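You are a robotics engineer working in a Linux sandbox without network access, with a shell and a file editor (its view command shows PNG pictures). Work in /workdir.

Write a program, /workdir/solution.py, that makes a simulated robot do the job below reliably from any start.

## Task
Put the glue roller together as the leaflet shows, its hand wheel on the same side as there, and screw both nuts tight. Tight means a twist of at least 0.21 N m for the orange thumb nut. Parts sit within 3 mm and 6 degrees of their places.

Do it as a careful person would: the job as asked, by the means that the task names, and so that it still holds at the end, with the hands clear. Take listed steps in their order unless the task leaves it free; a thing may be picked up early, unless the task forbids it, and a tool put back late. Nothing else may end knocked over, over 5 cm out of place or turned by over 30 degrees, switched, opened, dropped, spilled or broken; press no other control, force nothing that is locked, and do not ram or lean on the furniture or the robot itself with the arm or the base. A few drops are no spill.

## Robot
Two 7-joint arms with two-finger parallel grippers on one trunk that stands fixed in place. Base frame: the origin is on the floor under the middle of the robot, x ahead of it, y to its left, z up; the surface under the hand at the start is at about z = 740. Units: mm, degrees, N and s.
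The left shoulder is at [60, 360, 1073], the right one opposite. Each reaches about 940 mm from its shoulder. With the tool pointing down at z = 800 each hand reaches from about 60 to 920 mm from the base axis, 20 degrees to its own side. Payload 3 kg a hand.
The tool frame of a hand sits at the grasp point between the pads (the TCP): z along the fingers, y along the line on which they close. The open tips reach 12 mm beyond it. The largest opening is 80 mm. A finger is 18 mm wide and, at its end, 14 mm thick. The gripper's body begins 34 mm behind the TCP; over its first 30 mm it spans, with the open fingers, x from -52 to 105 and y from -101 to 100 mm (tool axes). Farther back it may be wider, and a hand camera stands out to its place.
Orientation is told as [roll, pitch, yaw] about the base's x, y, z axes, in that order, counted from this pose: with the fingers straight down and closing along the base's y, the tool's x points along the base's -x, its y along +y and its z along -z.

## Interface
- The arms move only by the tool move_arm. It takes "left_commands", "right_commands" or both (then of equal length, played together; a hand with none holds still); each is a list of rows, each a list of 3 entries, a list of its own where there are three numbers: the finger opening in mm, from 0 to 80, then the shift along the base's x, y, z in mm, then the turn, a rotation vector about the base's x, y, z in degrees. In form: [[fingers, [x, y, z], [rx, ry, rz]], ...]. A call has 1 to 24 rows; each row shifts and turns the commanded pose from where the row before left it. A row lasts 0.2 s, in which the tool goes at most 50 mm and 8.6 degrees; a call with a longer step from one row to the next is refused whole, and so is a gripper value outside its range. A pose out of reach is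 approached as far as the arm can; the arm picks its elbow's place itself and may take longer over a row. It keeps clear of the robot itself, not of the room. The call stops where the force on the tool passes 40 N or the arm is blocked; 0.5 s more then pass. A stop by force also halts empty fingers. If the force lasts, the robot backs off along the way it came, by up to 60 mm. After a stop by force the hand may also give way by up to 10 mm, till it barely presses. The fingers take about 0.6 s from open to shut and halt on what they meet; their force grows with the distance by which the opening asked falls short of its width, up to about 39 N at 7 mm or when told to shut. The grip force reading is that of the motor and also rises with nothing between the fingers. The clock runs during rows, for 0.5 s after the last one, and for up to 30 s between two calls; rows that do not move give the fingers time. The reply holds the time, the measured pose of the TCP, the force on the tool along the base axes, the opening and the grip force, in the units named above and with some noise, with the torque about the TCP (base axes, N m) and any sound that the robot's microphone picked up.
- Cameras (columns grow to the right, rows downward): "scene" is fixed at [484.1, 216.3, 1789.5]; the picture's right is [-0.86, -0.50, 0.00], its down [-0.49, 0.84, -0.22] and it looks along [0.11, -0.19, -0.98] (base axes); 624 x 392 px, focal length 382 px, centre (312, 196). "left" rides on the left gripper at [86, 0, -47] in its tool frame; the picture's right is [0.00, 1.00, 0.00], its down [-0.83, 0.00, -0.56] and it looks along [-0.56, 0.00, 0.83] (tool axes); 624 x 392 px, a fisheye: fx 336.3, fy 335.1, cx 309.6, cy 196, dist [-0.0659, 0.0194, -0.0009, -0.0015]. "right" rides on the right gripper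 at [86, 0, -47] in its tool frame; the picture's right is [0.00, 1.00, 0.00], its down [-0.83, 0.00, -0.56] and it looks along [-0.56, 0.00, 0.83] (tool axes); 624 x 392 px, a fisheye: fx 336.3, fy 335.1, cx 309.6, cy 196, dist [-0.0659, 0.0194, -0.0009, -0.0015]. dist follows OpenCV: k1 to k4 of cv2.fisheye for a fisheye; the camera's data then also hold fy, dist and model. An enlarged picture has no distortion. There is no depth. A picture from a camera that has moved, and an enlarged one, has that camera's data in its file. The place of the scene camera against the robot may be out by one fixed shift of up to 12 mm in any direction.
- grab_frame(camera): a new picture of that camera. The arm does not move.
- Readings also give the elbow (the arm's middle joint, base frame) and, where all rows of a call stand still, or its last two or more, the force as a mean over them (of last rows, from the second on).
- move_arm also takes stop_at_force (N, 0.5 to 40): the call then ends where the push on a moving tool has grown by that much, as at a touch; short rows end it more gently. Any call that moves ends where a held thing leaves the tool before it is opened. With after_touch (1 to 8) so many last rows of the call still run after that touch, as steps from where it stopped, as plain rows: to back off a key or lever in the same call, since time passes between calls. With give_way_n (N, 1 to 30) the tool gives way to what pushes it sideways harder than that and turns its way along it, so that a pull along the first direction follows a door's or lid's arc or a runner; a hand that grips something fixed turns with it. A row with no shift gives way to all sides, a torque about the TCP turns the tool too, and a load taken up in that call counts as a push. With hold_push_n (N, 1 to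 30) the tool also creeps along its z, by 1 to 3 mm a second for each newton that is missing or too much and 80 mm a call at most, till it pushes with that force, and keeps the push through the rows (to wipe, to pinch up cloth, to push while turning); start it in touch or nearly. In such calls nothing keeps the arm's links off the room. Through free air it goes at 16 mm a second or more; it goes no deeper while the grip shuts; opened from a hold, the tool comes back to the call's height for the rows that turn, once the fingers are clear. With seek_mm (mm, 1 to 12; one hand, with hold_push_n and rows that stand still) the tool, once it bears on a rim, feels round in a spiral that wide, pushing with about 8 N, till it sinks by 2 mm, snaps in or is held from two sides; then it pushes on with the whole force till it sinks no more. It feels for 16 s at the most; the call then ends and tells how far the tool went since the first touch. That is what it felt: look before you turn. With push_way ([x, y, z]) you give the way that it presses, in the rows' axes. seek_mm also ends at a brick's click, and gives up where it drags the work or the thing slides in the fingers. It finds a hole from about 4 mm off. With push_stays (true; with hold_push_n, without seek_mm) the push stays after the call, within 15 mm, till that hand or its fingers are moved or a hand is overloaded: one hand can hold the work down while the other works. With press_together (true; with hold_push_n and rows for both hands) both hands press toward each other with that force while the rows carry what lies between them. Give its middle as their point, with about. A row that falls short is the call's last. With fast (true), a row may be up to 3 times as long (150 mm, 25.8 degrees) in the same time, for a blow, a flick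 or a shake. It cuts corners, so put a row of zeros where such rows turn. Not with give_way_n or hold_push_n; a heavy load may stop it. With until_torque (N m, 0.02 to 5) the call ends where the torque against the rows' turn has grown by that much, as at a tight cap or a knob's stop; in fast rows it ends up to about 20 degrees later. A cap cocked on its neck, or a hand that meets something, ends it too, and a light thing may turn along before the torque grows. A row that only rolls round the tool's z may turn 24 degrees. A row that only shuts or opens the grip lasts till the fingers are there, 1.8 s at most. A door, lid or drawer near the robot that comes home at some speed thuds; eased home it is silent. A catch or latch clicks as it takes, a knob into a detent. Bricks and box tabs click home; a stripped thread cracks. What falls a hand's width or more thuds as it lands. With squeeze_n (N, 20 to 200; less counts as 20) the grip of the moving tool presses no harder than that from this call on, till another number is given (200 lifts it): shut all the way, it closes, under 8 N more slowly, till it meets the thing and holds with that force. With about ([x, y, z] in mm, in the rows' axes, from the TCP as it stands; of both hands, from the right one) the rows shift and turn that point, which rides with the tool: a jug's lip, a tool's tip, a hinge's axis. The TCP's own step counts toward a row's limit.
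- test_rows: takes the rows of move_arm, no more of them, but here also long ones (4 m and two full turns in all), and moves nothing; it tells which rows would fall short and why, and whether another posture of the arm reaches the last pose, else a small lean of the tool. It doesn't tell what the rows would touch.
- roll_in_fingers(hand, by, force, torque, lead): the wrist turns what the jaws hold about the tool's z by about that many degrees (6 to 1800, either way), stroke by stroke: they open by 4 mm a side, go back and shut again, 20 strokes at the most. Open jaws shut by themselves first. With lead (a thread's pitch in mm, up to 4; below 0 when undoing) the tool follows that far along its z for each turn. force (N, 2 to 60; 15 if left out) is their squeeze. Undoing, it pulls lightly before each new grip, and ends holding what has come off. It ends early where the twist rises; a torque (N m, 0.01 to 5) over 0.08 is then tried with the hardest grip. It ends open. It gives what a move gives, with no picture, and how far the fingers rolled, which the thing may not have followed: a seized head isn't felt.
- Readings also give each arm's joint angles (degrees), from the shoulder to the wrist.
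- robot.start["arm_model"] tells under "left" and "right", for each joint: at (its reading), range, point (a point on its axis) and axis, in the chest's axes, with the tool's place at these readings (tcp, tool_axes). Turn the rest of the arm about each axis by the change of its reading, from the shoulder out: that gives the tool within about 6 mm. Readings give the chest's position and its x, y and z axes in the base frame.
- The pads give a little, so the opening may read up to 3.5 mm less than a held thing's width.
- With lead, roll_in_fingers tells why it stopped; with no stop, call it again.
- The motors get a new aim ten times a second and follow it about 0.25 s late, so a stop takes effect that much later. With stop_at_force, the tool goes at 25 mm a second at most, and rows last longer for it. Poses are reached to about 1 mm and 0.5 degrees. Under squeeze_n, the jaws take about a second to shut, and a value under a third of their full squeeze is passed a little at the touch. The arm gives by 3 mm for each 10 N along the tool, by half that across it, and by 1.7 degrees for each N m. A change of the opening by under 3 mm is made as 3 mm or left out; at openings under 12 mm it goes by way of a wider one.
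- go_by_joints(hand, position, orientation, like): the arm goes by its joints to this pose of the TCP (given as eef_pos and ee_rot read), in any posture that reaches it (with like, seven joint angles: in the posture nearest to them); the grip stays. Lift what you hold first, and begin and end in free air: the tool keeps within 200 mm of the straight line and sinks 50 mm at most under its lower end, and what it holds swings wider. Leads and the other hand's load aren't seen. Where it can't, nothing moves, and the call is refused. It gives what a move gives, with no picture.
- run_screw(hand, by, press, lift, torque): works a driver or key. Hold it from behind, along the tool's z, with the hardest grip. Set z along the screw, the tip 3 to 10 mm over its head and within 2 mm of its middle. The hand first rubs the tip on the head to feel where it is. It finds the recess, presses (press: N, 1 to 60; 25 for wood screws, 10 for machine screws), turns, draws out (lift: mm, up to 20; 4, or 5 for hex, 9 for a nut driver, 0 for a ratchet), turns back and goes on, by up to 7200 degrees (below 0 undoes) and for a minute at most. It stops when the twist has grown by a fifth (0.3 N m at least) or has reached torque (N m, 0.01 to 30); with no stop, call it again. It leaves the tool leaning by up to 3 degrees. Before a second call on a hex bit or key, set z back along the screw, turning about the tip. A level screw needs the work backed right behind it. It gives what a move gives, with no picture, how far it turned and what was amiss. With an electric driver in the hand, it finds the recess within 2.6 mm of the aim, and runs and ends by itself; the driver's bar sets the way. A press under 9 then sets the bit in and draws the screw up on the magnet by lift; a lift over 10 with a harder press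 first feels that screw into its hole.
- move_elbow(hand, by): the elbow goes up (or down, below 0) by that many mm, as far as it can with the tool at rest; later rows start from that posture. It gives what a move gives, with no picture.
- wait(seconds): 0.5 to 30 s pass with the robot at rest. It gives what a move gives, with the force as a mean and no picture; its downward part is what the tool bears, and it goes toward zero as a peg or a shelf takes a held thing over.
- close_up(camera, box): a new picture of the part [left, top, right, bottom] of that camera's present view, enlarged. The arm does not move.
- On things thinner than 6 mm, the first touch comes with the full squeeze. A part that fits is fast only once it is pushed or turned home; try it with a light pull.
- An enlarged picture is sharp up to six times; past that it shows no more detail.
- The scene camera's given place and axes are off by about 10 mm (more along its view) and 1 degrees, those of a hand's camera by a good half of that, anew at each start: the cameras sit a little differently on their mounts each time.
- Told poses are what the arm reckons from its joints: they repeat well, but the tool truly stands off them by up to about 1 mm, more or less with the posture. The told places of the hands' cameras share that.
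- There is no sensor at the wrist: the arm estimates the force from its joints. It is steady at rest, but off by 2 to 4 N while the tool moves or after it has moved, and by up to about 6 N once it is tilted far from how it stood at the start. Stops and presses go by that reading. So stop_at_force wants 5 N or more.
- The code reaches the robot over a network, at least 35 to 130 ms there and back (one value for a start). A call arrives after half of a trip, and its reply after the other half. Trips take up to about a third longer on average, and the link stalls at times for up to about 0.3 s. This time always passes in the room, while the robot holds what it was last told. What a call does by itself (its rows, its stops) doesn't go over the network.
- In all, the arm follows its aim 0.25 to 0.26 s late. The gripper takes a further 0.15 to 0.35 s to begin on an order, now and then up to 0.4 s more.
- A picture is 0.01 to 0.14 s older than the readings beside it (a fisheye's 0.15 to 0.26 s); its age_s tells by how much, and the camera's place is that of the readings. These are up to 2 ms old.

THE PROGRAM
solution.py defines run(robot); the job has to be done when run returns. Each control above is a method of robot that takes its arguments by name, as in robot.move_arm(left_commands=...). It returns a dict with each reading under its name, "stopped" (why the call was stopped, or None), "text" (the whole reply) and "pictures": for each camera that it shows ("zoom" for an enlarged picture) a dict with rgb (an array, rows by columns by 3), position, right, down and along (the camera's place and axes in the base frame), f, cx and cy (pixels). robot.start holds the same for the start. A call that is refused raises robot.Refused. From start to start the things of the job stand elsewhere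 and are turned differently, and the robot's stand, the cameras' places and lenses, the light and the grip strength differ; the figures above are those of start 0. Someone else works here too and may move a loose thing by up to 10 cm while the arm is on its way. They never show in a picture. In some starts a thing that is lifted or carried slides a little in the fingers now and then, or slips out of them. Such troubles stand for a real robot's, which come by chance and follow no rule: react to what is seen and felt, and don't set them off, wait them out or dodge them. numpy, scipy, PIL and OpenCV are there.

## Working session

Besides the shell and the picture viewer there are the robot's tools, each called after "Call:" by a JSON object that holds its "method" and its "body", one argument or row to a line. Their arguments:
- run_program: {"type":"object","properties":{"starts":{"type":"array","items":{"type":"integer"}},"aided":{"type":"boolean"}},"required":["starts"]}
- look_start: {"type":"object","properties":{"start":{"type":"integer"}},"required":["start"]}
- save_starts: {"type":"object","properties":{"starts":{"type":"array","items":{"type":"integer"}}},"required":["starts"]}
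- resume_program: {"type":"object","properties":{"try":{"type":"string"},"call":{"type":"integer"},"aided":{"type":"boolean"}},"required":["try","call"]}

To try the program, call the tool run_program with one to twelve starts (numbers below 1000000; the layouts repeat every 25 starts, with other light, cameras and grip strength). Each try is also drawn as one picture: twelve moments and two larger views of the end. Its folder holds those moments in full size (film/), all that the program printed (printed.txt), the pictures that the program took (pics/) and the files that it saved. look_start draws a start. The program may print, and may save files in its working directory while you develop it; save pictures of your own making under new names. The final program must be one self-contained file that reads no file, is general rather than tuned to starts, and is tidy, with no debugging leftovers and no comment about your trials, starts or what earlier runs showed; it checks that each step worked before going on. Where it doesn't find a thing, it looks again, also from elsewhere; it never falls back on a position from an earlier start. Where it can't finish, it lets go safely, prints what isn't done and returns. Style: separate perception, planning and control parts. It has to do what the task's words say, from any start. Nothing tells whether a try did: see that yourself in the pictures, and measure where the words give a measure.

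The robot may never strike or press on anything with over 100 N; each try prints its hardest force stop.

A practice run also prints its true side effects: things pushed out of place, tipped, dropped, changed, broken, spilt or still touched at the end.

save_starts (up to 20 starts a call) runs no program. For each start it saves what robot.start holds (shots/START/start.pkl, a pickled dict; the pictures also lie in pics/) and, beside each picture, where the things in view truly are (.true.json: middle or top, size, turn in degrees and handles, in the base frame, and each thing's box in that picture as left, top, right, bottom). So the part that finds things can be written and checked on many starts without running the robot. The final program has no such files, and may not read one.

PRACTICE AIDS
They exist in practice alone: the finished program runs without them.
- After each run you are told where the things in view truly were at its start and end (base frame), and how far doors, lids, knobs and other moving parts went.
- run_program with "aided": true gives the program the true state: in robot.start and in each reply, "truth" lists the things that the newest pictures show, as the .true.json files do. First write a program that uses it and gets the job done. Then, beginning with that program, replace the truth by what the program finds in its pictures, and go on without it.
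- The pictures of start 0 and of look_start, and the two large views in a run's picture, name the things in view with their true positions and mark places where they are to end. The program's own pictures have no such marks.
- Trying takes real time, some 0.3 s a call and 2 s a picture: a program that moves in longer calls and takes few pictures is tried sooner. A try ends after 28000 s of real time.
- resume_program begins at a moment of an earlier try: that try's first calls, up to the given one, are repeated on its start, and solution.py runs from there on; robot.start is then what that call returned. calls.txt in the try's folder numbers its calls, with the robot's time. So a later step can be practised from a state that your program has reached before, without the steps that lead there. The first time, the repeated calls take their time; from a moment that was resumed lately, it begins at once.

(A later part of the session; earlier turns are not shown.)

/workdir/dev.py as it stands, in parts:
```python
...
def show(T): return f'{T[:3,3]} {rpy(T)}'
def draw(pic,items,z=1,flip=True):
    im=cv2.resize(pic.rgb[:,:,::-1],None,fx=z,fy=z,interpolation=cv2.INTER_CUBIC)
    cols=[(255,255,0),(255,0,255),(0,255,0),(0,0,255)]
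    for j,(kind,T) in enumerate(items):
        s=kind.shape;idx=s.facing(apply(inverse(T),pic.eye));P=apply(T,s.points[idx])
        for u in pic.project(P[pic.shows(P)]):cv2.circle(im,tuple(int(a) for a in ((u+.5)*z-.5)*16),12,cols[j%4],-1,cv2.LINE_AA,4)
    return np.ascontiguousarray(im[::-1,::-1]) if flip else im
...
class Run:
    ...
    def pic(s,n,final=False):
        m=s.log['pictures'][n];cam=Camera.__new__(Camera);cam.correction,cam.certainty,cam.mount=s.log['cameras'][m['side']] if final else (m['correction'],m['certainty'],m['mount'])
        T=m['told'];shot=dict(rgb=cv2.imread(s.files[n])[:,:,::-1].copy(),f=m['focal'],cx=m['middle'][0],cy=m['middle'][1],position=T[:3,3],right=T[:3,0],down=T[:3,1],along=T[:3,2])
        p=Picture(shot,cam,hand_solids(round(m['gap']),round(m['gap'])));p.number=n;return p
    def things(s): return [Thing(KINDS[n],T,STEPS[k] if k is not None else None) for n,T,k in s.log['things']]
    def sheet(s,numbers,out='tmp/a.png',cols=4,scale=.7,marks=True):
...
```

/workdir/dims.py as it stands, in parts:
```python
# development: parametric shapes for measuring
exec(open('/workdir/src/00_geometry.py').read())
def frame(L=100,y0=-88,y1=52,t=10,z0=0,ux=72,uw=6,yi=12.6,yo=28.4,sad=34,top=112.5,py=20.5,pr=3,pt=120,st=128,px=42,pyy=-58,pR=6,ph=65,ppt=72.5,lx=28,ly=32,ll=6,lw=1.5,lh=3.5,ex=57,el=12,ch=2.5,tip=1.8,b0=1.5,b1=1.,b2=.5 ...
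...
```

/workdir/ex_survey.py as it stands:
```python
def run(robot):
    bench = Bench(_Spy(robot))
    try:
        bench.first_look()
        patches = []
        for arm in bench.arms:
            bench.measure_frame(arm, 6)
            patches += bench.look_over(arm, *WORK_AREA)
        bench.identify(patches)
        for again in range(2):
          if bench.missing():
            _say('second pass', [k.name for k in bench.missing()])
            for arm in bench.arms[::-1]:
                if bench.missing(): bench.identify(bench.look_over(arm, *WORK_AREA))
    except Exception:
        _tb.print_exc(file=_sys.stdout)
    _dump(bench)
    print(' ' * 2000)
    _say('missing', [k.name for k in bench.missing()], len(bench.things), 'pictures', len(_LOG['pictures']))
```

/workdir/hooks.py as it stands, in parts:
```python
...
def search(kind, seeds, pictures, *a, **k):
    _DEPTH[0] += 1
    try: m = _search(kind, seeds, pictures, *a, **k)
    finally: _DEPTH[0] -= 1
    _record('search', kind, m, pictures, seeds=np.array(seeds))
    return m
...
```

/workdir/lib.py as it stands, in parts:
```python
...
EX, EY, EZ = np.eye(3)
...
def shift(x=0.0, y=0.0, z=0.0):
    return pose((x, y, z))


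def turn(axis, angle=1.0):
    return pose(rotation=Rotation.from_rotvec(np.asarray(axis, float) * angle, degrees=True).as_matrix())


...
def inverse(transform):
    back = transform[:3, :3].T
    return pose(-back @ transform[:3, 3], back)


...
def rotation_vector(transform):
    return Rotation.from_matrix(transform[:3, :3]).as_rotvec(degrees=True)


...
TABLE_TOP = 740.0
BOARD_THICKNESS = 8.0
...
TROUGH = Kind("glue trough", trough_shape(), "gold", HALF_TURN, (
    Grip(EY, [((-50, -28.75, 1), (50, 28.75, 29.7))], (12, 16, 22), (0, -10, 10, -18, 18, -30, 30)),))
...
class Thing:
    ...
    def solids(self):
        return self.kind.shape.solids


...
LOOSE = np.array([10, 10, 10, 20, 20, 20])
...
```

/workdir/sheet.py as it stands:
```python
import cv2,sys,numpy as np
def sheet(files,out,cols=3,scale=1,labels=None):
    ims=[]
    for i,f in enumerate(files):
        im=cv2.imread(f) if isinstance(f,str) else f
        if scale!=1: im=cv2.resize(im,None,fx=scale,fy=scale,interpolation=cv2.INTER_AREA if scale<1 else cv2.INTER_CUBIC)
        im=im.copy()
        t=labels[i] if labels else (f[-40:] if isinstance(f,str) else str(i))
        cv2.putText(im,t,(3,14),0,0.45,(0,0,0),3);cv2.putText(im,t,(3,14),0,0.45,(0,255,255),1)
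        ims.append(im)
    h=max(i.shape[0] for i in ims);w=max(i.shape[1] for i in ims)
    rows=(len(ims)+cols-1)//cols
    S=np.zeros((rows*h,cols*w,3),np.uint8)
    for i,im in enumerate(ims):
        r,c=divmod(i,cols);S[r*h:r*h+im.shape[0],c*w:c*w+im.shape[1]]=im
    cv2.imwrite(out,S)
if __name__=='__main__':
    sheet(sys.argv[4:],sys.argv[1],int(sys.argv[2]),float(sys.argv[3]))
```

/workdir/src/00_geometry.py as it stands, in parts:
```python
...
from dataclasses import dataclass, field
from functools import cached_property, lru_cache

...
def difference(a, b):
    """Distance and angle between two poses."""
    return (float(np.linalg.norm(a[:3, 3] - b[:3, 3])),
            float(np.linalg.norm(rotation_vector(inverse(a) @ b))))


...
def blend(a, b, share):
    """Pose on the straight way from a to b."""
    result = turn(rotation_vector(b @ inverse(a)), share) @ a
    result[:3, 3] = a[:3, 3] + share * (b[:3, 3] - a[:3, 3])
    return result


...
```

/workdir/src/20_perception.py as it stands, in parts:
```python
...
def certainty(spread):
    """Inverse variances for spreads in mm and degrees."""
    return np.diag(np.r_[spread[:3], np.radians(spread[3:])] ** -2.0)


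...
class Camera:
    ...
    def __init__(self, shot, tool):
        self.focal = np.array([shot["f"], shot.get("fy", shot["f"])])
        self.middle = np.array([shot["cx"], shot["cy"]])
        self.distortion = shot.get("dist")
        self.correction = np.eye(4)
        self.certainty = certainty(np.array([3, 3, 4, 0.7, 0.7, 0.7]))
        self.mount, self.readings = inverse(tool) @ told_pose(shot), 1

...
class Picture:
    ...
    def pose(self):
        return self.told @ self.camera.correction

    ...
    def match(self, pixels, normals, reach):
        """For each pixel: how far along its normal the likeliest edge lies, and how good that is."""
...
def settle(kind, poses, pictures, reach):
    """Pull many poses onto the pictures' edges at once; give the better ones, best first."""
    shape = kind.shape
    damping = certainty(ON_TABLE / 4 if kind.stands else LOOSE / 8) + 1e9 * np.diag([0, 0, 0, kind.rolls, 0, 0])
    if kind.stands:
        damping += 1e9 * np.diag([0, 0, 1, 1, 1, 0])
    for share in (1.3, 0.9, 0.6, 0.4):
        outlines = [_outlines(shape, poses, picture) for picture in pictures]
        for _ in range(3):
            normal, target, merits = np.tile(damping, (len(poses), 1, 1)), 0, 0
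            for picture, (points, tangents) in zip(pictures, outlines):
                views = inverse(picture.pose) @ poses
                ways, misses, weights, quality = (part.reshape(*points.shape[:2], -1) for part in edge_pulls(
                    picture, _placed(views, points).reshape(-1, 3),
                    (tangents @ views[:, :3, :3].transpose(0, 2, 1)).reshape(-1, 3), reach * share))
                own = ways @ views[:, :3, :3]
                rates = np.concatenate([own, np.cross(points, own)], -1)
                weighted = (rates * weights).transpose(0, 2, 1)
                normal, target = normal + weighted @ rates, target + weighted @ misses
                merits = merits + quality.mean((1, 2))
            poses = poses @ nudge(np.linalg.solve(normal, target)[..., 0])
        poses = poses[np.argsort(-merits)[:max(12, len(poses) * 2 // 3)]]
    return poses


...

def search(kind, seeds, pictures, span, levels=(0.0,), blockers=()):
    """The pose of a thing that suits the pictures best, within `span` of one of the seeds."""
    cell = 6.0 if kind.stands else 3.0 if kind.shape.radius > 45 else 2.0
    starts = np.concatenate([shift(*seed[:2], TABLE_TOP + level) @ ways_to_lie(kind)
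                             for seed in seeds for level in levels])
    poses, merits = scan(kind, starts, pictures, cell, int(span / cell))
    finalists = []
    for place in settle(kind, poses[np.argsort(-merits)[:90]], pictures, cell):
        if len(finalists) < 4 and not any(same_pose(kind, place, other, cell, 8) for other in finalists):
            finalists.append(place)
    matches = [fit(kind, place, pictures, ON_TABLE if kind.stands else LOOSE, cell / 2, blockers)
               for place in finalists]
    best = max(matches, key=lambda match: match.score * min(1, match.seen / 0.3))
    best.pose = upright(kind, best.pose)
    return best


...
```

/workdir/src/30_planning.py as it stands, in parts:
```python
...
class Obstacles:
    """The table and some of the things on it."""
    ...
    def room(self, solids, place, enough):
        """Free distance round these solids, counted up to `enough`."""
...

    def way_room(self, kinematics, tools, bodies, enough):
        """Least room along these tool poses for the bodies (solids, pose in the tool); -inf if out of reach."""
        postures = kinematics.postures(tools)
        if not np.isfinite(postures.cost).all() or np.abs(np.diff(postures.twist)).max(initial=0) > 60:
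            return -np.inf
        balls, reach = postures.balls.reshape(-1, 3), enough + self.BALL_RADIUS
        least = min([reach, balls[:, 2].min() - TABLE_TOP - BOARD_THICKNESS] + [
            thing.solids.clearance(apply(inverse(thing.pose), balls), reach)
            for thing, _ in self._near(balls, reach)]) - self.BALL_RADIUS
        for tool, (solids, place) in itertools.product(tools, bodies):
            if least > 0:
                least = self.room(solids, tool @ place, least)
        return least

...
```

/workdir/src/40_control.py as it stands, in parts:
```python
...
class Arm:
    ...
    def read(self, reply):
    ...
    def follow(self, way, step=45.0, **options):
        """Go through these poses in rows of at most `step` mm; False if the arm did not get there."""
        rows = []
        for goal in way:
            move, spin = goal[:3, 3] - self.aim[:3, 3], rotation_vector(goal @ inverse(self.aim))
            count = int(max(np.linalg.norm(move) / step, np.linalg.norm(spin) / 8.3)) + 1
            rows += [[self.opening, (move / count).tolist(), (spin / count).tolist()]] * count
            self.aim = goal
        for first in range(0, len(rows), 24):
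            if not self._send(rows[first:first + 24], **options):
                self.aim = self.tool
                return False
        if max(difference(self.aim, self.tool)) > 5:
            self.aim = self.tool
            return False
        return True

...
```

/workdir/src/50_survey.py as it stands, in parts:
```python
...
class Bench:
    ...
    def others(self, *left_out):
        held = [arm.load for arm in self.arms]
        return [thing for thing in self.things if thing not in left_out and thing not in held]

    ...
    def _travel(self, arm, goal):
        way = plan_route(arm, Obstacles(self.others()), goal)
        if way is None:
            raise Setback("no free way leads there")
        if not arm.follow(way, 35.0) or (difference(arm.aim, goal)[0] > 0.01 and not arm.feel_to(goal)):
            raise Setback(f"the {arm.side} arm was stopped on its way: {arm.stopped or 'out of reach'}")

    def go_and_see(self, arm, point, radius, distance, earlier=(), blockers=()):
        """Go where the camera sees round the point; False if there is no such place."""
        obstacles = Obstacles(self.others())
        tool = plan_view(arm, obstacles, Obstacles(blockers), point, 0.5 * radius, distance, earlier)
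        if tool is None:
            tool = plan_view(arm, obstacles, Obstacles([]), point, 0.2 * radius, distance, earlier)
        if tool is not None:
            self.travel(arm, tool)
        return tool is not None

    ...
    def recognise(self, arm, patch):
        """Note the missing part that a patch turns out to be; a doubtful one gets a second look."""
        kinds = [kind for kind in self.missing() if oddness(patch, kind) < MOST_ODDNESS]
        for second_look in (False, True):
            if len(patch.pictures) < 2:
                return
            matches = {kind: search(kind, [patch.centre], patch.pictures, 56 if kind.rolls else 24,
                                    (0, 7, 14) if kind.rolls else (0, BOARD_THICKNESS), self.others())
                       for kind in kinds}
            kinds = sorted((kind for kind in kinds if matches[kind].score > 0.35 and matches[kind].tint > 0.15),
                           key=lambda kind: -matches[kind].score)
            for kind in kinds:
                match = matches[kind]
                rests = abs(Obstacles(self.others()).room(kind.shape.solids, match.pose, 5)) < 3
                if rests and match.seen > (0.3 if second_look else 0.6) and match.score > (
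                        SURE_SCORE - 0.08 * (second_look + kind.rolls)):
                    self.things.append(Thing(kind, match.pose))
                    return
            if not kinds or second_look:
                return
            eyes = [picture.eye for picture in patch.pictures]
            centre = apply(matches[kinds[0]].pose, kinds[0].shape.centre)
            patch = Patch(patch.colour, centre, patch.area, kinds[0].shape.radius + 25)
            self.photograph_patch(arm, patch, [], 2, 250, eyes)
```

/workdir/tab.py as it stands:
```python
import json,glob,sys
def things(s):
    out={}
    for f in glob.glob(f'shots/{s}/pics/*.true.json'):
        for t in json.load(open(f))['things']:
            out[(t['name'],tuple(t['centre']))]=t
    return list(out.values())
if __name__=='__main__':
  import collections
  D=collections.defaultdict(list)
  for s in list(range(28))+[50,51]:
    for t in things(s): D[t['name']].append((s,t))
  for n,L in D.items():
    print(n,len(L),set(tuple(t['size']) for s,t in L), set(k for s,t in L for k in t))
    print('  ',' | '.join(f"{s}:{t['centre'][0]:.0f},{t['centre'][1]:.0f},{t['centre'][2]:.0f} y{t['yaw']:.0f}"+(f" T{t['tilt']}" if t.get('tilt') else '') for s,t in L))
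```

View /workdir/start0/pics/000_scene.png

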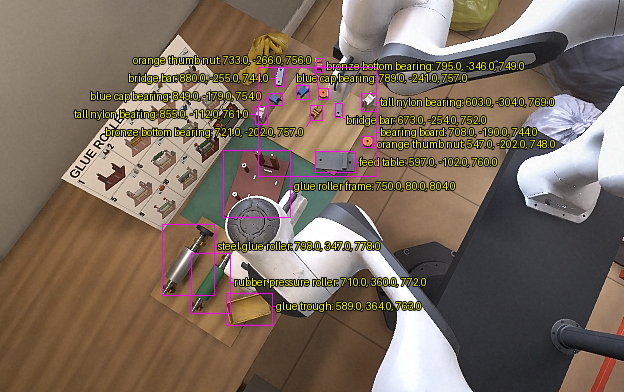

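```bash
cd /workdir && tail -32 runs/011_start10/printed.txt | cut -c1-260; echo ------; tail -28 runs/011_start23/printed.txt | cut -c1-260; ls runs/011_start10/pics | tail -3; cat runs/011_start23/calls.txt | tail -3
```

```text
[70 133s r103]   search blue cap p[36, 37] 0.81 seen 1.00 tint 0.98 [ 859.68 -249.23  749.24] [ 54.53 -89.87 128.63] 
[70 133s r104]   search steel roller p[35, 38] 0.24 seen 0.42 tint 0.30 [ 808.83 -226.66  778.58] [-0.    0.11 36.82] 
[70 133s r104]   search nylon bearing p[35, 38] 0.83 seen 1.00 tint 0.72 [ 779.6  -248.1   769.08] [   0.17    0.15 -143.01] 
[72 138s r107]   search steel roller p[39, 41] 0.54 seen 0.27 tint 0.76 [921.89 -51.03 766.37] [  0.    -1.31 -89.36] 
[72 138s r107]   search nylon bearing p[39, 41] 0.75 seen 1.00 tint 1.00 [859.49 -62.06 761.52] [-0.24 -0.21 42.75] 
[74 145s r112]   search blue cap p[40, 42] 0.66 seen 1.00 tint 0.98 [ 880.89 -355.28  748.85] [   0.16    0.38 -104.52] 
[79 154s r119]   search glue trough p[43, 44] 0.45 seen 1.00 tint 0.63 [ 953.83 -381.11  776.35] [ -11.13  -56.1  -155.26] 
[83 163s r125]   search glue trough p[45, 46] 0.28 seen 1.00 tint 0.82 [ 955.04 -377.66  762.05] [ 42.24  -2.88 107.73] 
Traceback (most recent call last):
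  File "solution.py", line 1541, in run
    bench.identify(patches)
    ~~~~~~~~~~~~~~^^^^^^^^^
  File "solution.py", line 1438, in identify
    self.photograph_patch(arm, mine[0], mine[1:], 2, 290)
    ~~~~~~~~~~~~~~~~~~~~~^^^^^^^^^^^^^^^^^^^^^^^^^^^^^^^^
  File "solution.py", line 1372, in photograph_patch
    if not self.go_and_see(arm, patch.centre, patch.radius, distance, eyes, tall):
           ~~~~~~~~~~~~~~~^^^^^^^^^^^^^^^^^^^^^^^^^^^^^^^^^^^^^^^^^^^^^^^^^^^^^^^
  File "solution.py", line 1328, in go_and_see
    self.travel(arm, tool)
    ~~~~~~~~~~~^^^^^^^^^^^
  File "solution.py", line 1311, in travel
    self.park(other)
    ~~~~~~~~~^^^^^^^
  File "solution.py", line 1305, in park
    self._travel(arm, self.rest_pose(arm))
    ~~~~~~~~~~~~^^^^^^^^^^^^^^^^^^^^^^^^^^
  File "solution.py", line 1319, in _travel
    raise Setback(f"the {arm.side} arm was stopped on its way: {arm.stopped or 'out of reach'}")
<run_path>.Setback: the right arm was stopped on its way: out of reach
                                                                                                                                                                                                                                                                    
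[84 170s r128] missing ['glue trough', 'steel roller', 'rubber roller'] 15 pictures 47
------
[65 128s r94]   search steel roller p[29, 33] 0.19 seen 0.86 tint 0.62 [ 614.65 -187.67  775.99] [ 0.    2.33 98.44] 
[65 128s r95]   search nylon bearing p[29, 33] 0.26 seen 0.95 tint 0.90 [ 641.2  -232.67  760.38] [ 84.12 -77.73 105.46] 
[65 128s r95]   search bridge bar p[29, 33] 0.47 seen 0.87 tint 1.00 [ 619.03 -210.78  769.68] [71.67  9.    6.91] 
[65 128s r97]   search feed table p[29, 33] 0.85 seen 0.82 tint 0.98 [ 628.74 -196.84  755.1 ] [179.47  -0.11 100.13] 
Traceback (most recent call last):
  File "solution.py", line 1541, in run
    bench.identify(patches)
    ~~~~~~~~~~~~~~^^^^^^^^^
  File "solution.py", line 1439, in identify
    self.recognise(arm, mine[0])
    ~~~~~~~~~~~~~~^^^^^^^^^^^^^^
  File "solution.py", line 1465, in recognise
    self.photograph_patch(arm, patch, [], 2, 250, eyes)
    ~~~~~~~~~~~~~~~~~~~~~^^^^^^^^^^^^^^^^^^^^^^^^^^^^^^
  File "solution.py", line 1372, in photograph_patch
    if not self.go_and_see(arm, patch.centre, patch.radius, distance, eyes, tall):
           ~~~~~~~~~~~~~~~^^^^^^^^^^^^^^^^^^^^^^^^^^^^^^^^^^^^^^^^^^^^^^^^^^^^^^^
  File "solution.py", line 1328, in go_and_see
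    self.travel(arm, tool)
    ~~~~~~~~~~~^^^^^^^^^^^
  File "solution.py", line 1312, in travel
    self._travel(arm, goal)
    ~~~~~~~~~~~~^^^^^^^^^^^
  File "solution.py", line 1319, in _travel
    raise Setback(f"the {arm.side} arm was stopped on its way: {arm.stopped or 'out of reach'}")
<run_path>.Setback: the right arm was stopped on its way: out of reach
                                                                                                                                                                                                                                                                    
[70 147s r105] missing ['glue trough', 'bronze bearing', 'steel roller', 'nylon bearing', 'rubber roller', 'blue cap', 'bridge bar', 'feed table'] 7 pictures 37
101_zoom.png
104_zoom.json
104_zoom.png
68 138.6 s close_up
69 144.2 s move_arm
70 146.8 s move_arm
```

```bash
cd /workdir && cat > solution.py <<'EOF'
def run(robot):
    print(list(robot.start.keys()))
    print(robot.start["text"])
    r = robot.wait(seconds=1.0)
    print(r["text"])
EOF
cat runs/011_start23/calls.txt | head -3
```

```text
1 3.2 s move_arm
2 5.0 s move_arm
3 5.1 s close_up
```

Call:
{"method": "resume_program", "body": {
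  "try": "011_start23",
  "call": 70
}}

```text
start 23: the program ran to its end; ended at 148 s after 1 calls; force stops 0; side effects: none; picture: runs/012_start23/film.png
truly, at the start (base frame, mm): glue roller frame middle [774.0, -14.0, 804.0], turned -78.0 degrees; glue trough middle [611.0, 223.0, 763.0], turned 115.0 degrees; steel glue roller middle [860.0, 277.0, 769.0], turned -21.0 degrees; rubber pressure roller middle [705.0, 259.0, 772.0], turned -88.0 degrees; bronze bottom bearing middle [756.0, -422.0, 755.0], turned 45.0 degrees; tall nylon bearing middle [810.0, -133.0, 755.0], turned -71.0 degrees; blue cap bearing middle [869.0, -313.0, 749.0], turned 91.0 degrees; bridge bar middle [756.0, -259.0, 752.0], turned 6.0 degrees; bronze bottom bearing middle [713.0, -318.0, 757.0], turned 5.0 degrees; tall nylon bearing middle [887.0, -366.0, 761.0], turned -92.0 degrees; blue cap bearing middle [833.0, -249.0, 757.0], turned 159.0 degrees; bridge bar middle [681.0, -374.0, 752.0], turned -77.0 degrees; feed table middle [628.0, -197.0, 760.0], turned 101.0 degrees; orange thumb nut middle [587.0, -328.0, 756.0], turned 167.0 degrees; orange thumb nut middle [557.0, -414.0, 748.0], turned -65.0 degrees; roller board middle [704.0, 249.0, 761.0], turned -88.0 degrees
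truly, at the end (base frame, mm): glue roller frame middle [774.0, -14.0, 804.0], turned -78.0 degrees; glue trough middle [611.0, 223.0, 763.0], turned 115.0 degrees; steel glue roller middle [860.0, 277.0, 769.0], turned -21.0 degrees; rubber pressure roller middle [705.0, 259.0, 772.0], turned -88.0 degrees; bronze bottom bearing middle [756.0, -422.0, 755.0], turned 45.0 degrees; tall nylon bearing middle [810.0, -133.0, 755.0], turned -71.0 degrees; blue cap bearing middle [869.0, -313.0, 749.0], turned 91.0 degrees; bridge bar middle [756.0, -259.0, 752.0], turned 6.0 degrees; bronze bottom bearing middle [713.0, -318.0, 757.0], turned 5.0 degrees; tall nylon bearing middle [887.0, -366.0, 761.0], turned -92.0 degrees; blue cap bearing middle [833.0, -249.0, 757.0], turned 159.0 degrees; bridge bar middle [681.0, -374.0, 752.0], turned -77.0 degrees; feed table middle [628.0, -197.0, 760.0], turned 101.0 degrees; orange thumb nut middle [587.0, -328.0, 756.0], turned 167.0 degrees; orange thumb nut middle [557.0, -414.0, 748.0], turned -65.0 degrees; bearing board middle [708.0, -290.0, 744.0], turned -90.0 degrees
['stopped', 'text', 'time', 'left_eef_pos', 'left_ee_rot', 'left_contact_force', 'left_moment', 'left_finger_gap', 'left_grip_force', 'left_joint angles', 'left_elbow', 'right_eef_pos', 'right_ee_rot', 'right_contact_force', 'right_moment', 'right_finger_gap', 'right_grip_force', 'right_joint angles', 'right_elbow', "right joints allow a turn about the tool's z of", 'chest position', 'chest axes', 'pictures', 'arm_model']
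time: 146.8
left_eef_pos: [451.4, 520.6, 1047.8]
left_ee_rot: [-0.1, 0.1, 0.0]
left_contact_force: [-0.5, -0.8, 0.3]
left_moment: [0.04, -0.01, 0.03]
left_finger_gap: 79.9
left_grip_force: 0.1
left_joint angles: [-8.5, -20.4, -13.3, 143.4, -5.4, 56.8, -18.0]
left_elbow: [23.0, 373.9, 1396.9]
right_eef_pos: [648.0, -125.3, 959.2]
right_ee_rot: [-13.5, 3.4, -60.7]
right_contact_force: [1.4, -3.4, 0.2]
right_moment: [0.18, 0.13, -0.06]
right_finger_gap: 79.9
right_grip_force: 0.1
right_joint angles: [25.2, 29.2, -4.6, 92.0, 3.8, 72.8, 79.7]
right_elbow: [266.8, -269.9, 1309.2]
right joints allow a turn about the tool's z of: [40.0, -320.0]
chest position: [-0.1, 0.0, 1073.2]
chest axes: [[1.0, 0.0, 0.0], [0.0, 1.0, 0.0], [0.0, 0.0, 1.0]]
time: 148.3
left_eef_pos: [451.4, 520.7, 1047.7]
left_ee_rot: [-0.1, 0.1, 0.0]
left_contact_force: [-0.5, -0.8, 0.4]
left_mean force: [-0.44, -0.82, 0.38]
left_moment: [0.04, 0.0, 0.03]
left_finger_gap: 79.9
left_grip_force: 0.0
left_joint angles: [-8.5, -20.4, -13.3, 143.4, -5.4, 56.8, -18.0]
left_elbow: [23.0, 373.9, 1396.9]
right_eef_pos: [648.0, -125.4, 959.2]
right_ee_rot: [-13.5, 3.5, -60.5]
right_contact_force: [1.4, -3.3, 0.3]
right_mean force: [1.36, -3.27, 0.25]
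right_moment: [0.18, 0.12, -0.07]
right_finger_gap: 79.9
right_grip_force: 0.1
right_joint angles: [25.1, 29.2, -4.6, 92.0, 3.8, 72.8, 79.4]
right_elbow: [266.8, -269.9, 1309.2]
chest position: [-0.1, 0.0, 1073.2]
chest axes: [[1.0, 0.0, 0.0], [0.0, 1.0, 0.0], [0.0, 0.0, 1.0]]
```

```bash
cd /workdir && cat > tmp/t.py <<'EOF'
import sys; sys.path.insert(0,'/workdir')
from dev import *
for name in ('011_start23','011_start10','011_start0'):
    r=Run(name);last=None
    print(name)
    for m in r.log['pictures']:
        if last is not None and np.allclose(last,m['aim']): continue
        last=m['aim']
        print('  ',m['call'],m['side'][0],m['read'][:3,3]-m['aim'][:3,3],rotation_vector(m['read']@inverse(m['aim'])))
EOF
./py tmp/t.py | head -90
```

```text
011_start23
   3 l [-0.2 -0.6  0.2] [-0.08  0.11  0.02]
   5 l [ 0.26  0.44 -0.37] [ 0.03 -0.22  0.  ]
   7 l [-0.15  0.28 -0.45] [-0.08 -0.09  0.02]
   9 l [ 0.57  0.5  -1.36] [ 0.01  0.33 -0.  ]
   12 l [-0.26  0.49 -2.02] [0.09 0.05 0.23]
   14 l [-0.11  1.31 -2.87] [-0.15 -0.03  0.21]
   16 l [ 1.21  1.47 -2.37] [0.06 0.08 0.08]
   18 l [ 0.84  0.47 -2.91] [-0.06 -0.31 -0.  ]
   20 l [ 0.5   0.05 -2.61] [-0.1  -0.17 -0.1 ]
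   22 l [ 0.72  1.23 -2.96] [0.07 0.25 0.19]
   24 l [ 1.08  0.84 -2.88] [-0.01 -0.14  0.1 ]
   27 r [-0.97 -1.54  1.55] [-0.1  0.  -0. ]
   29 r [-1.24 -2.08  1.3 ] [-0.28  0.08  0.06]
   31 r [-1.35 -2.52  1.01] [ 0.45 -0.03 -0.36]
   33 r [-0.77 -3.06  1.28] [-0.15  0.1  -0.18]
   36 r [ 0.35 -2.07  1.34] [0.12 0.19 0.2 ]
   38 r [-1.02 -2.04  1.48] [ 0.01 -0.21 -0.28]
   40 r [-1.49 -2.06  2.47] [0.  0.  0.1]
   42 r [-1.38 -2.45  1.97] [-0.22  0.05 -0.  ]
   44 r [-1.38 -1.64  2.75] [ 0.06 -0.08 -0.3 ]
   46 r [-1.15 -2.91  2.07] [-0.32 -0.01  0.1 ]
   48 r [-0.76 -2.24  2.03] [-0.06 -0.13  0.3 ]
   54 r [-1.24 -2.54  2.88] [-0.19  0.07  0.2 ]
   63 r [ 0.05 -2.55  2.92] [0.  0.  0.1]
   68 r [ 0.67 -2.14  3.51] [ 0.13 -0.25  0.43]
011_start10
   3 l [-1.4  0.7  0.3] [-0.02 -0.1   0.05]
   5 l [-0.3   1.84  0.94] [-0.19  0.07  0.2 ]
   7 l [-0.82  0.32  0.42] [-0.36 -0.04  0.2 ]
   9 l [-0.63  0.25  0.59] [-0.08  0.05 -0.2 ]
   12 l [-1.18  0.54  1.83] [-0.28 -0.09  0.24]
   14 l [-2.05  1.27  0.45] [-0.13  0.04  0.02]
   16 l [-1.63  1.72  1.47] [ 0.28  0.04 -0.13]
   18 l [-1.63  1.5   1.23] [-0.1 -0.3 -0. ]
   21 l [-1.38  1.05  1.82] [-0.08  0.06  0.6 ]
   23 l [-2.07  0.97  0.82] [-0.08  0.06  0.2 ]
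   26 r [ 0.65 -0.57 -0.18] [-0.1 -0.2 -0.1]
   28 r [ 0.77 -1.46 -0.8 ] [-0.23 -0.02 -0.11]
   30 r [ 0.53 -0.81 -1.35] [ 0.3   0.18 -0.23]
   32 r [ 0.   -0.56 -2.92] [-0.14  0.04 -0.4 ]
   35 r [-1.34 -0.64 -3.48] [-0.07  0.19  0.2 ]
   37 r [-1.83  0.55 -4.44] [ 0.06  0.08 -0.1 ]
   39 r [-1.8  -0.12 -2.82] [-0.  -0.   0.2]
   41 r [-2.21 -0.82 -3.23] [-0.08  0.06 -0.  ]
   43 r [-2.14 -0.7  -3.3 ] [ 0.13 -0.15  0.  ]
   45 r [-1.75 -1.38 -3.65] [-0.19 -0.07 -0.1 ]
   47 r [-2.68  0.09 -2.63] [-0.06 -0.13  0.1 ]
   55 r [-2.33  0.4  -3.52] [ 0.22  0.03 -0.  ]
   61 r [-2.61  0.92 -3.  ] [0.07 0.19 0.  ]
   67 r [-0.42  1.21 -2.75] [ 0.21  0.09 -0.  ]
   72 r [-1.06 -0.48 -3.34] [-0.    0.14 -0.23]
   74 r [-1.99  0.13 -2.5 ] [-0.01  0.1   0.19]
   76 r [-1.31  0.58 -1.75] [-0.03  0.14  0.01]
   79 r [-1.8  -0.3  -2.07] [-0.04 -0.17 -0.1 ]
   81 r [-2.02 -0.9  -2.45] [-0.03 -0.08  0.2 ]
   83 r [-1.72 -1.82 -3.24] [0.08 0.05 0.12]
011_start0
   3 l [-0.8  0.1  0.3] [-0.09  0.01  0.02]
   5 l [ 0.08  0.42 -0.23] [-0.1  0.  -0.1]
   7 l [-0.56  1.68 -0.35] [0.15 0.16 0.3 ]
   9 l [-0.46  1.89  0.2 ] [-0.05 -0.3   0.1 ]
   11 l [-1.27  1.84  0.14] [-0.04  0.14  0.2 ]
   14 l [ 0.17  2.77 -0.61] [-0.03 -0.09 -0.3 ]
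   16 l [ 0.68  2.39 -1.11] [-0.06 -0.11  0.26]
   18 l [ 0.43  2.17 -1.15] [-0.14 -0.01 -0.1 ]
   20 l [ 0.47  1.73 -1.58] [-0.22  0.05 -0.2 ]
   22 l [ 0.11  0.52 -1.39] [ 0.   0.  -0.1]
   24 l [-0.46  0.78 -1.38] [-0.13 -0.06 -0.3 ]
   28 r [ 1.59 -0.37  1.67] [ 0.03 -0.09  0.  ]
   30 r [ 0.43 -0.81 -0.06] [-0.27  0.1   0.23]
   32 r [-0.37 -0.78  0.13] [-0.25 -0.13  0.11]
   35 r [-0.02 -1.62 -0.26] [-0.07 -0.11 -0.11]
   38 r [-1.57 -1.52  0.46] [0.2 0.1 0.3]
   40 r [-1.9  -1.29 -0.32] [ 0.    0.12 -0.23]
   43 r [-3.62 -0.59 -0.71] [ 0.07 -0.27  0.1 ]
   45 r [-4.2  -1.27 -0.98] [-0.06 -0.31 -0.  ]
   47 r [-3.28 -1.6  -0.83] [ 0.03 -0.09  0.  ]
   49 r [-2.72 -2.84 -0.71] [-0.15 -0.16 -0.1 ]
   51 r [-2.55 -3.1  -1.51] [-0.15 -0.16 -0.  ]
   56 r [-1.61 -3.24 -0.73] [-0.1  0.1  0.3]
   60 r [-2.73 -3.27 -0.52] [ 0.09  0.11 -0.26]
   63 r [-0.35 -2.75  0.54] [-0.01  0.14 -0.3 ]
   66 r [-0.88 -3.1   1.51] [0.14 0.01 0.1 ]
   74 r [-0.37 -1.6   1.07] [ 0.08 -0.06 -0.4 ]
   84 r [ 0.19 -2.1  -0.14] [-0.06  0.08  0.07]
   88 r [-0.27 -1.21  0.1 ] [ 0.19 -0.18  0.22]
   90 r [ 0.05 -2.61  1.24] [-0.14  0.13 -0.36]
   92 r [-0.46 -2.79  1.3 ] [ 0.05 -0.11 -0.1 ]
   94 r [-0.49 -1.76  1.16] [-0.09 -0.35  0.22]
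```

```bash
cd /workdir && python3 - <<'EOF'
import re
def sub(f,a,b,n=1):
    s=open(f).read(); assert s.count(a)>=1,(f,a); open(f,'w').write(s.replace(a,b) if n==0 else s.replace(a,b,n))
sub('src/20_perception.py','certainty(np.array([3, 3, 4, 0.7, 0.7, 0.7]))','certainty(np.array([5, 5, 8, 0.7, 0.7, 0.7]))')
sub('src/20_perception.py','''        poses = poses[np.argsort(-merits)[:max(12, len(poses) * 2 // 3)]]
''','''        sunken = (poses[:, 2, :3] @ shape.solids.corners.T + poses[:, 2, 3:]).min(1) < TABLE_TOP - 6
        poses = poses[np.argsort(sunken - merits)[:max(12, len(poses) * 2 // 3)]]
''')
sub('src/20_perception.py','''def search(kind, seeds, pictures, span, levels=(0.0,), blockers=()):
    """The pose of a thing that suits the pictures best, within `span` of one of the seeds."""''','''def search(kind, seeds, pictures, span, levels=(0.0,), blockers=(), possible=lambda place: True):
    """The possible pose of a thing that suits the pictures best, within `span` of one of the seeds."""''')
sub('src/20_perception.py','''    best = max(matches, key=lambda match: match.score * min(1, match.seen / 0.3))
''','''    best = max(matches, key=lambda match: match.score * min(1, match.seen / 0.3) + 0.2 * possible(match.pose))
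''')
sub('src/50_survey.py','''(0, 7, 14) if kind.rolls else (0, BOARD_THICKNESS), self.others())
''','''(0, 7, 14) if kind.rolls else (0, BOARD_THICKNESS), self.others(),
                                    partial(obstacles.bear, kind))
''')
sub('src/50_survey.py','''        for second_look in (False, True):
''','''        obstacles = Obstacles(self.others())
        for second_look in (False, True):
''')
sub('src/50_survey.py','''                rests = abs(Obstacles(self.others()).room(kind.shape.solids, match.pose, 5)) < 3
                if rests and match.seen''','''                if obstacles.bear(kind, match.pose) and match.seen''')
sub('src/00_geometry.py','cached_property, lru_cache','cached_property, lru_cache, partial')
sub('src/30_planning.py','''    def way_room(self''','''    def bear(self, kind, place):
        """Whether a thing at that pose would rest on something, neither floating nor sunk in."""
        return abs(self.room(kind.shape.solids, place, 5)) < 3

    def way_room(self''')
sub('src/40_control.py','''        rows = []
        for goal in way:
            move, spin = goal[:3, 3] - self.aim[:3, 3], rotation_vector(goal @ inverse(self.aim))
            count = int(max(np.linalg.norm(move) / step, np.linalg.norm(spin) / 8.3)) + 1
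            rows += [[self.opening, (move / count).tolist(), (spin / count).tolist()]] * count
            self.aim = goal
''','''        rows = []
        for goal in way:
            start = self.aim
            distance, angle = difference(start, goal)
            count = int(max(distance / step, angle / 8.3)) + 1
            for share in np.arange(1, count + 1) / count:
                between = blend(start, goal, share)
                move = (between[:3, 3] - self.aim[:3, 3]).round(1)
                spin = rotation_vector(between @ inverse(self.aim))
                rows.append([self.opening, move.tolist(), spin.tolist()])
                self.aim = pose(self.aim[:3, 3] + move, between[:3, :3])
''')
sub('src/50_survey.py','difference(arm.aim, goal)[0] > 0.01','difference(arm.aim, goal)[0] > 0.5')
EOF
python3 build.py hooks.py ex_survey.py
```

```text
(no output)
```

Call:
{"method": "run_program", "body": {
  "starts": [10,23]
}}

```text
start 10: the program ran to its end; ended at 175 s after 89 calls; force stops 0; side effects: none; picture: runs/013_start10/film.png
truly, at the start (base frame, mm): glue roller frame middle [746.0, -38.0, 804.0], turned -93.0 degrees; glue trough middle [621.0, 350.0, 763.0], turned -135.0 degrees; steel glue roller middle [805.0, 252.0, 778.0], turned -94.0 degrees; rubber pressure roller middle [718.0, 270.0, 772.0], turned -94.0 degrees; bronze bottom bearing middle [684.0, -249.0, 757.0], turned 119.0 degrees; tall nylon bearing middle [857.0, -61.0, 761.0], turned 43.0 degrees; blue cap bearing middle [857.0, -248.0, 750.0], turned 4.0 degrees; bridge bar middle [729.0, -322.0, 752.0], turned -123.0 degrees; bronze bottom bearing middle [566.0, -344.0, 753.0], turned -167.0 degrees; tall nylon bearing middle [778.0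, -247.0, 769.0], turned -143.0 degrees; blue cap bearing middle [878.0, -353.0, 749.0], turned 76.0 degrees; bridge bar middle [713.0, -383.0, 752.0], turned -90.0 degrees; feed table middle [620.0, -228.0, 760.0], turned -90.0 degrees; orange thumb nut middle [620.0, -330.0, 756.0], turned -90.0 degrees; orange thumb nut middle [597.0, -423.0, 752.0], turned -16.0 degrees; roller board middle [715.0, 260.0, 761.0], turned -94.0 degrees
truly, at the end (base frame, mm): glue roller frame middle [746.0, -38.0, 804.0], turned -93.0 degrees; glue trough middle [621.0, 350.0, 763.0], turned -135.0 degrees; steel glue roller middle [805.0, 252.0, 778.0], turned -94.0 degrees; rubber pressure roller middle [718.0, 270.0, 772.0], turned -94.0 degrees; bronze bottom bearing middle [684.0, -249.0, 757.0], turned 119.0 degrees; tall nylon bearing middle [857.0, -61.0, 761.0], turned 43.0 degrees; blue cap bearing middle [857.0, -248.0, 750.0], turned 4.0 degrees; bridge bar middle [729.0, -322.0, 752.0], turned -123.0 degrees; bronze bottom bearing middle [566.0, -344.0, 753.0], turned -167.0 degrees; tall nylon bearing middle [778.0, -247.0, 769.0], turned -143.0 degrees; blue cap bearing middle [878.0, -353.0, 749.0], turned 76.0 degrees; bridge bar middle [713.0, -383.0, 752.0], turned -90.0 degrees; feed table middle [620.0, -228.0, 760.0], turned -90.0 degrees; orange thumb nut middle [620.0, -330.0, 756.0], turned -90.0 degrees; orange thumb nut middle [597.0, -423.0, 752.0], turned -16.0 degrees; roller board middle [715.0, 260.0, 761.0], turned -94.0 degrees
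 glue trough p[43, 44] 0.34 seen 1.00 tint 0.78 [ 942.54 -389.75  779.83] [   7.9   -43.91 -175.68] 
[83 162s r134]   search steel roller p[45, 46] 0.65 seen 0.94 tint 0.76 [805.19 263.7  778.44] [  0.    -0.24 -93.87] 
[85 166s r137]   search glue trough p[47, 48] 0.87 seen 0.82 tint 0.91 [619.9  348.77 775.86] [ 178.54    0.15 -135.12] 
[89 174s r144]   search rubber roller p[49, 50] 0.66 seen 0.95 tint 0.23 [717.68 269.44 771.06] [ 0.   -0.05 86.28] 
                                                                                                                                                                                                                                                                                                                                                                                                                                                                                                                                                                                                                                                                                                                                                                                                                                                                                                                                                                                                                                                                                                                                                                                                                                                                                                                                                                                                                                                                                                                                                                                                                                                                                                                                                                                                                                                                                                                                                                                                                      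                                                          
[89 174s r144] missing [] 18 pictures 51

start 23: the program ran to its end; ended at 221 s after 109 calls; force stops 0; side effects: none; picture: runs/013_start23/film.png
truly, at the start (base frame, mm): glue roller frame middle [774.0, -14.0, 804.0], turned -78.0 degrees; glue trough middle [611.0, 223.0, 763.0], turned 115.0 degrees; steel glue roller middle [860.0, 277.0, 769.0], turned -21.0 degrees; rubber pressure roller middle [705.0, 259.0, 772.0], turned -88.0 degrees; bronze bottom bearing middle [756.0, -422.0, 755.0], turned 45.0 degrees; tall nylon bearing middle [810.0, -133.0, 755.0], turned -71.0 degrees; blue cap bearing middle [869.0, -313.0, 749.0], turned 91.0 degrees; bridge bar middle [756.0, -259.0, 752.0], turned 6.0 degrees; bronze bottom bearing middle [713.0, -318.0, 757.0], turned 5.0 degrees; tall nylon bearing middle [887.0, -366.0, 761.0], turned -92.0 degrees; blue cap bearing middle [833.0, -249.0, 757.0], turned 159.0 degrees; bridge bar middle [681.0, -374.0, 752.0], turned -77.0 degrees; feed table middle [628.0, -197.0, 760.0], turned 101.0 degrees; orange thumb nut middle [587.0, -328.0, 756.0], turned 167.0 degrees; orange thumb nut middle [557.0, -414.0, 748.0], turned -65.0 degrees; roller board middle [704.0, 249.0, 761.0], turned -88.0 degrees
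truly, at the end (base frame, mm): glue roller frame middle [774.0, -14.0, 804.0], turned -78.0 degrees; glue trough middle [611.0, 223.0, 763.0], turned 115.0 degrees; steel glue roller middle [860.0, 277.0, 769.0], turned -21.0 degrees; rubber pressure roller middle [705.0, 259.0, 772.0], turned -88.0 degrees; bronze bottom bearing middle [756.0, -422.0, 755.0], turned 45.0 degrees; tall nylon bearing middle [810.0, -133.0, 755.0], turned -71.0 degrees; blue cap bearing middle [869.0, -313.0, 749.0], turned 91.0 degrees; bridge bar middle [756.0, -259.0, 752.0], turned 6.0 degrees; bronze bottom bearing middle [713.0, -318.0, 757.0], turned 5.0 degrees; tall nylon bearing middle [887.0, -366.0, 761.0], turned -92.0 degrees; blue cap bearing middle [833.0, -249.0, 757.0], turned 159.0 degrees; bridge bar middle [681.0, -374.0, 752.0], turned -77.0 degrees; feed table middle [628.0, -197.0, 760.0], turned 101.0 degrees; orange thumb nut middle [587.0, -328.0, 756.0], turned 167.0 degrees; orange thumb nut middle [557.0, -414.0, 748.0], turned -65.0 degrees; yellow cloth middle [957.0, -379.0, 756.0], its own corners [[912.0, -383.0, 759.0], [938.0, -494.0, 741.0], [911.0, -331.0, 751.0], [991.0, -308.0, 745.0]], 23% lying open
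earing p[49, 51] 0.27 seen 0.97 tint 0.68 [852.62 267.86 759.48] [ 89.01 -32.5   72.52] 
[99 198s r171]   search nylon bearing p[53, 54] 0.18 seen 0.78 tint 0.15 [701.01 335.34 765.04] [  55.33    1.21 -179.28] 
[104 210s r181]   search nylon bearing p[55, 56] 0.23 seen 1.00 tint 0.25 [ 750.29 -569.86  769.98] [ 89.85 -36.49  -0.3 ] 
[109 221s r190]   search nylon bearing p[57, 58] 0.76 seen 1.00 tint 0.42 [ 887.19 -365.02  761.67] [-0.01 -0.09 88.32] 
                                                                                                                                                                                                                                                                                                                                                                                                                                                                                                                                                                                                                                                                                                                                                                                                                                                                                                                                                                                                                                                                                                                                                                                                                                                                                                                                                                                                                                                                                                                                                                                                                                                                                                                                                                                                                                                                                                                                                                                                                       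                                                         
[109 221s r190] missing [] 18 pictures 59
```

```bash
cd /workdir && ./py cmp.py 013_start10 013_start23; sed -i "s/('011_start23','011_start10','011_start0')/('013_start23',)/" tmp/t.py && ./py tmp/t.py | tail -12; cat > tmp/t2.py <<'EOF'
import sys; sys.path.insert(0,'/workdir')
from dev import *
import lib
r=Run('013_start10');P=[r.pic(47),r.pic(48)];e=[e for e in r.events if e['pictures']==[47,48]][0]
B=[t for t in r.things() if t.kind is not TROUGH]
f=lib.fit
def g(*a,**k):
    m=f(*a,**k);print(round(m.score,2),round(m.seen,2),show(m.pose));return m
lib.fit=g
m=lib.search(TROUGH,e['seeds'],P,24,(0,8),B)
up=shift(620,349,748)@turn(EZ,-135);m2=g(TROUGH,up,P,LOOSE,2,B)
sheet([draw(P[0],[]),draw(P[0],[(TROUGH,m2.pose)]),draw(P[1],[(TROUGH,m2.pose)])],'tmp/a.png',3,.8,['a','b','c'])
EOF
./py tmp/t2.py
```

```text
013_start10 18 pics 51 | low true ste0.65@45 rub0.66@49 bro0.76@25 | high false bri0.55@23 ste0.54@39 bro0.34@24 | ['frame [748.39 -38.11 804.  ] off [ 2.39 -0.11  0.  ]', 'thumb nut [ 621.26 -331.93  755.93] off [ 1.26 -1.93 -0.07]', 'bridge bar [ 731.04 -322.98  751.43] off [ 2.04 -0.98 -0.57]', 'bridge bar [ 714.73 -384.56  750.88] off [ 1.73 -1.56 -1.12]', 'blue cap [ 859.18 -248.68  749.5 ] off [ 2.18 -0.68 -0.5 ]', 'nylon bearing [ 779.77 -248.36  769.5 ] off [ 1.77 -1.36  0.5 ]', 'nylon bearing [859.24 -62.18 761.88] off [ 2.24 -1.18  0.88]', 'blue cap [ 879.68 -355.4   748.7 ] off [ 1.68 -2.4  -0.3 ]', 'glue trough [619.66 349.06 761.01] off [-1.34 -0.94 -1.99]']
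013_start23 18 pics 59 | low true ste0.66@49 rub0.72@46 nyl0.76@57 | high false bri0.53@21 nyl0.35@21 glu0.34@42 | []
   80 r [ 0.  -0.   0.4] [ 0.15 -0.16 -0.2 ]
   83 l [ 0.  -0.   0.1] [ 0.2 -0.1  0.4]
   86 l [-0.2  0.5  0.1] [0.03 0.22 0.1 ]
   88 l [0.5 0.  0.7] [-0.1   0.28  0.4 ]
   90 l [-0.4  0.5  0. ] [-0.18 -0.2   0.52]
   94 l [ 0.   0.1 -0.6] [0.01 0.15 0.36]
   97 l [-0.7 -0.7  0.4] [0.  0.  0.2]
   99 l [ 0.2 -0.1 -0. ] [-0.1   0.02  0.2 ]
   102 r [-0.1  0.4 -0.3] [0.3 0.  0.1]
   104 r [ 0.   0.1 -0.1] [-0.01  0.14  0.2 ]
   106 r [-0.3 -0.8  0.4] [0.04 0.03 0.17]
   109 r [-0.3 -0.6  0. ] [ 0.09 -0.27 -0.12]
0.85 1.0 [619.21 349.72 748.19] [  -0.16   -0.04 -135.4 ]
0.87 0.82 [619.9  348.77 775.86] [ 178.54    0.15 -135.12]
0.85 1.0 [619.27 349.68 748.15] [  -0.14    0.06 -135.39]
```

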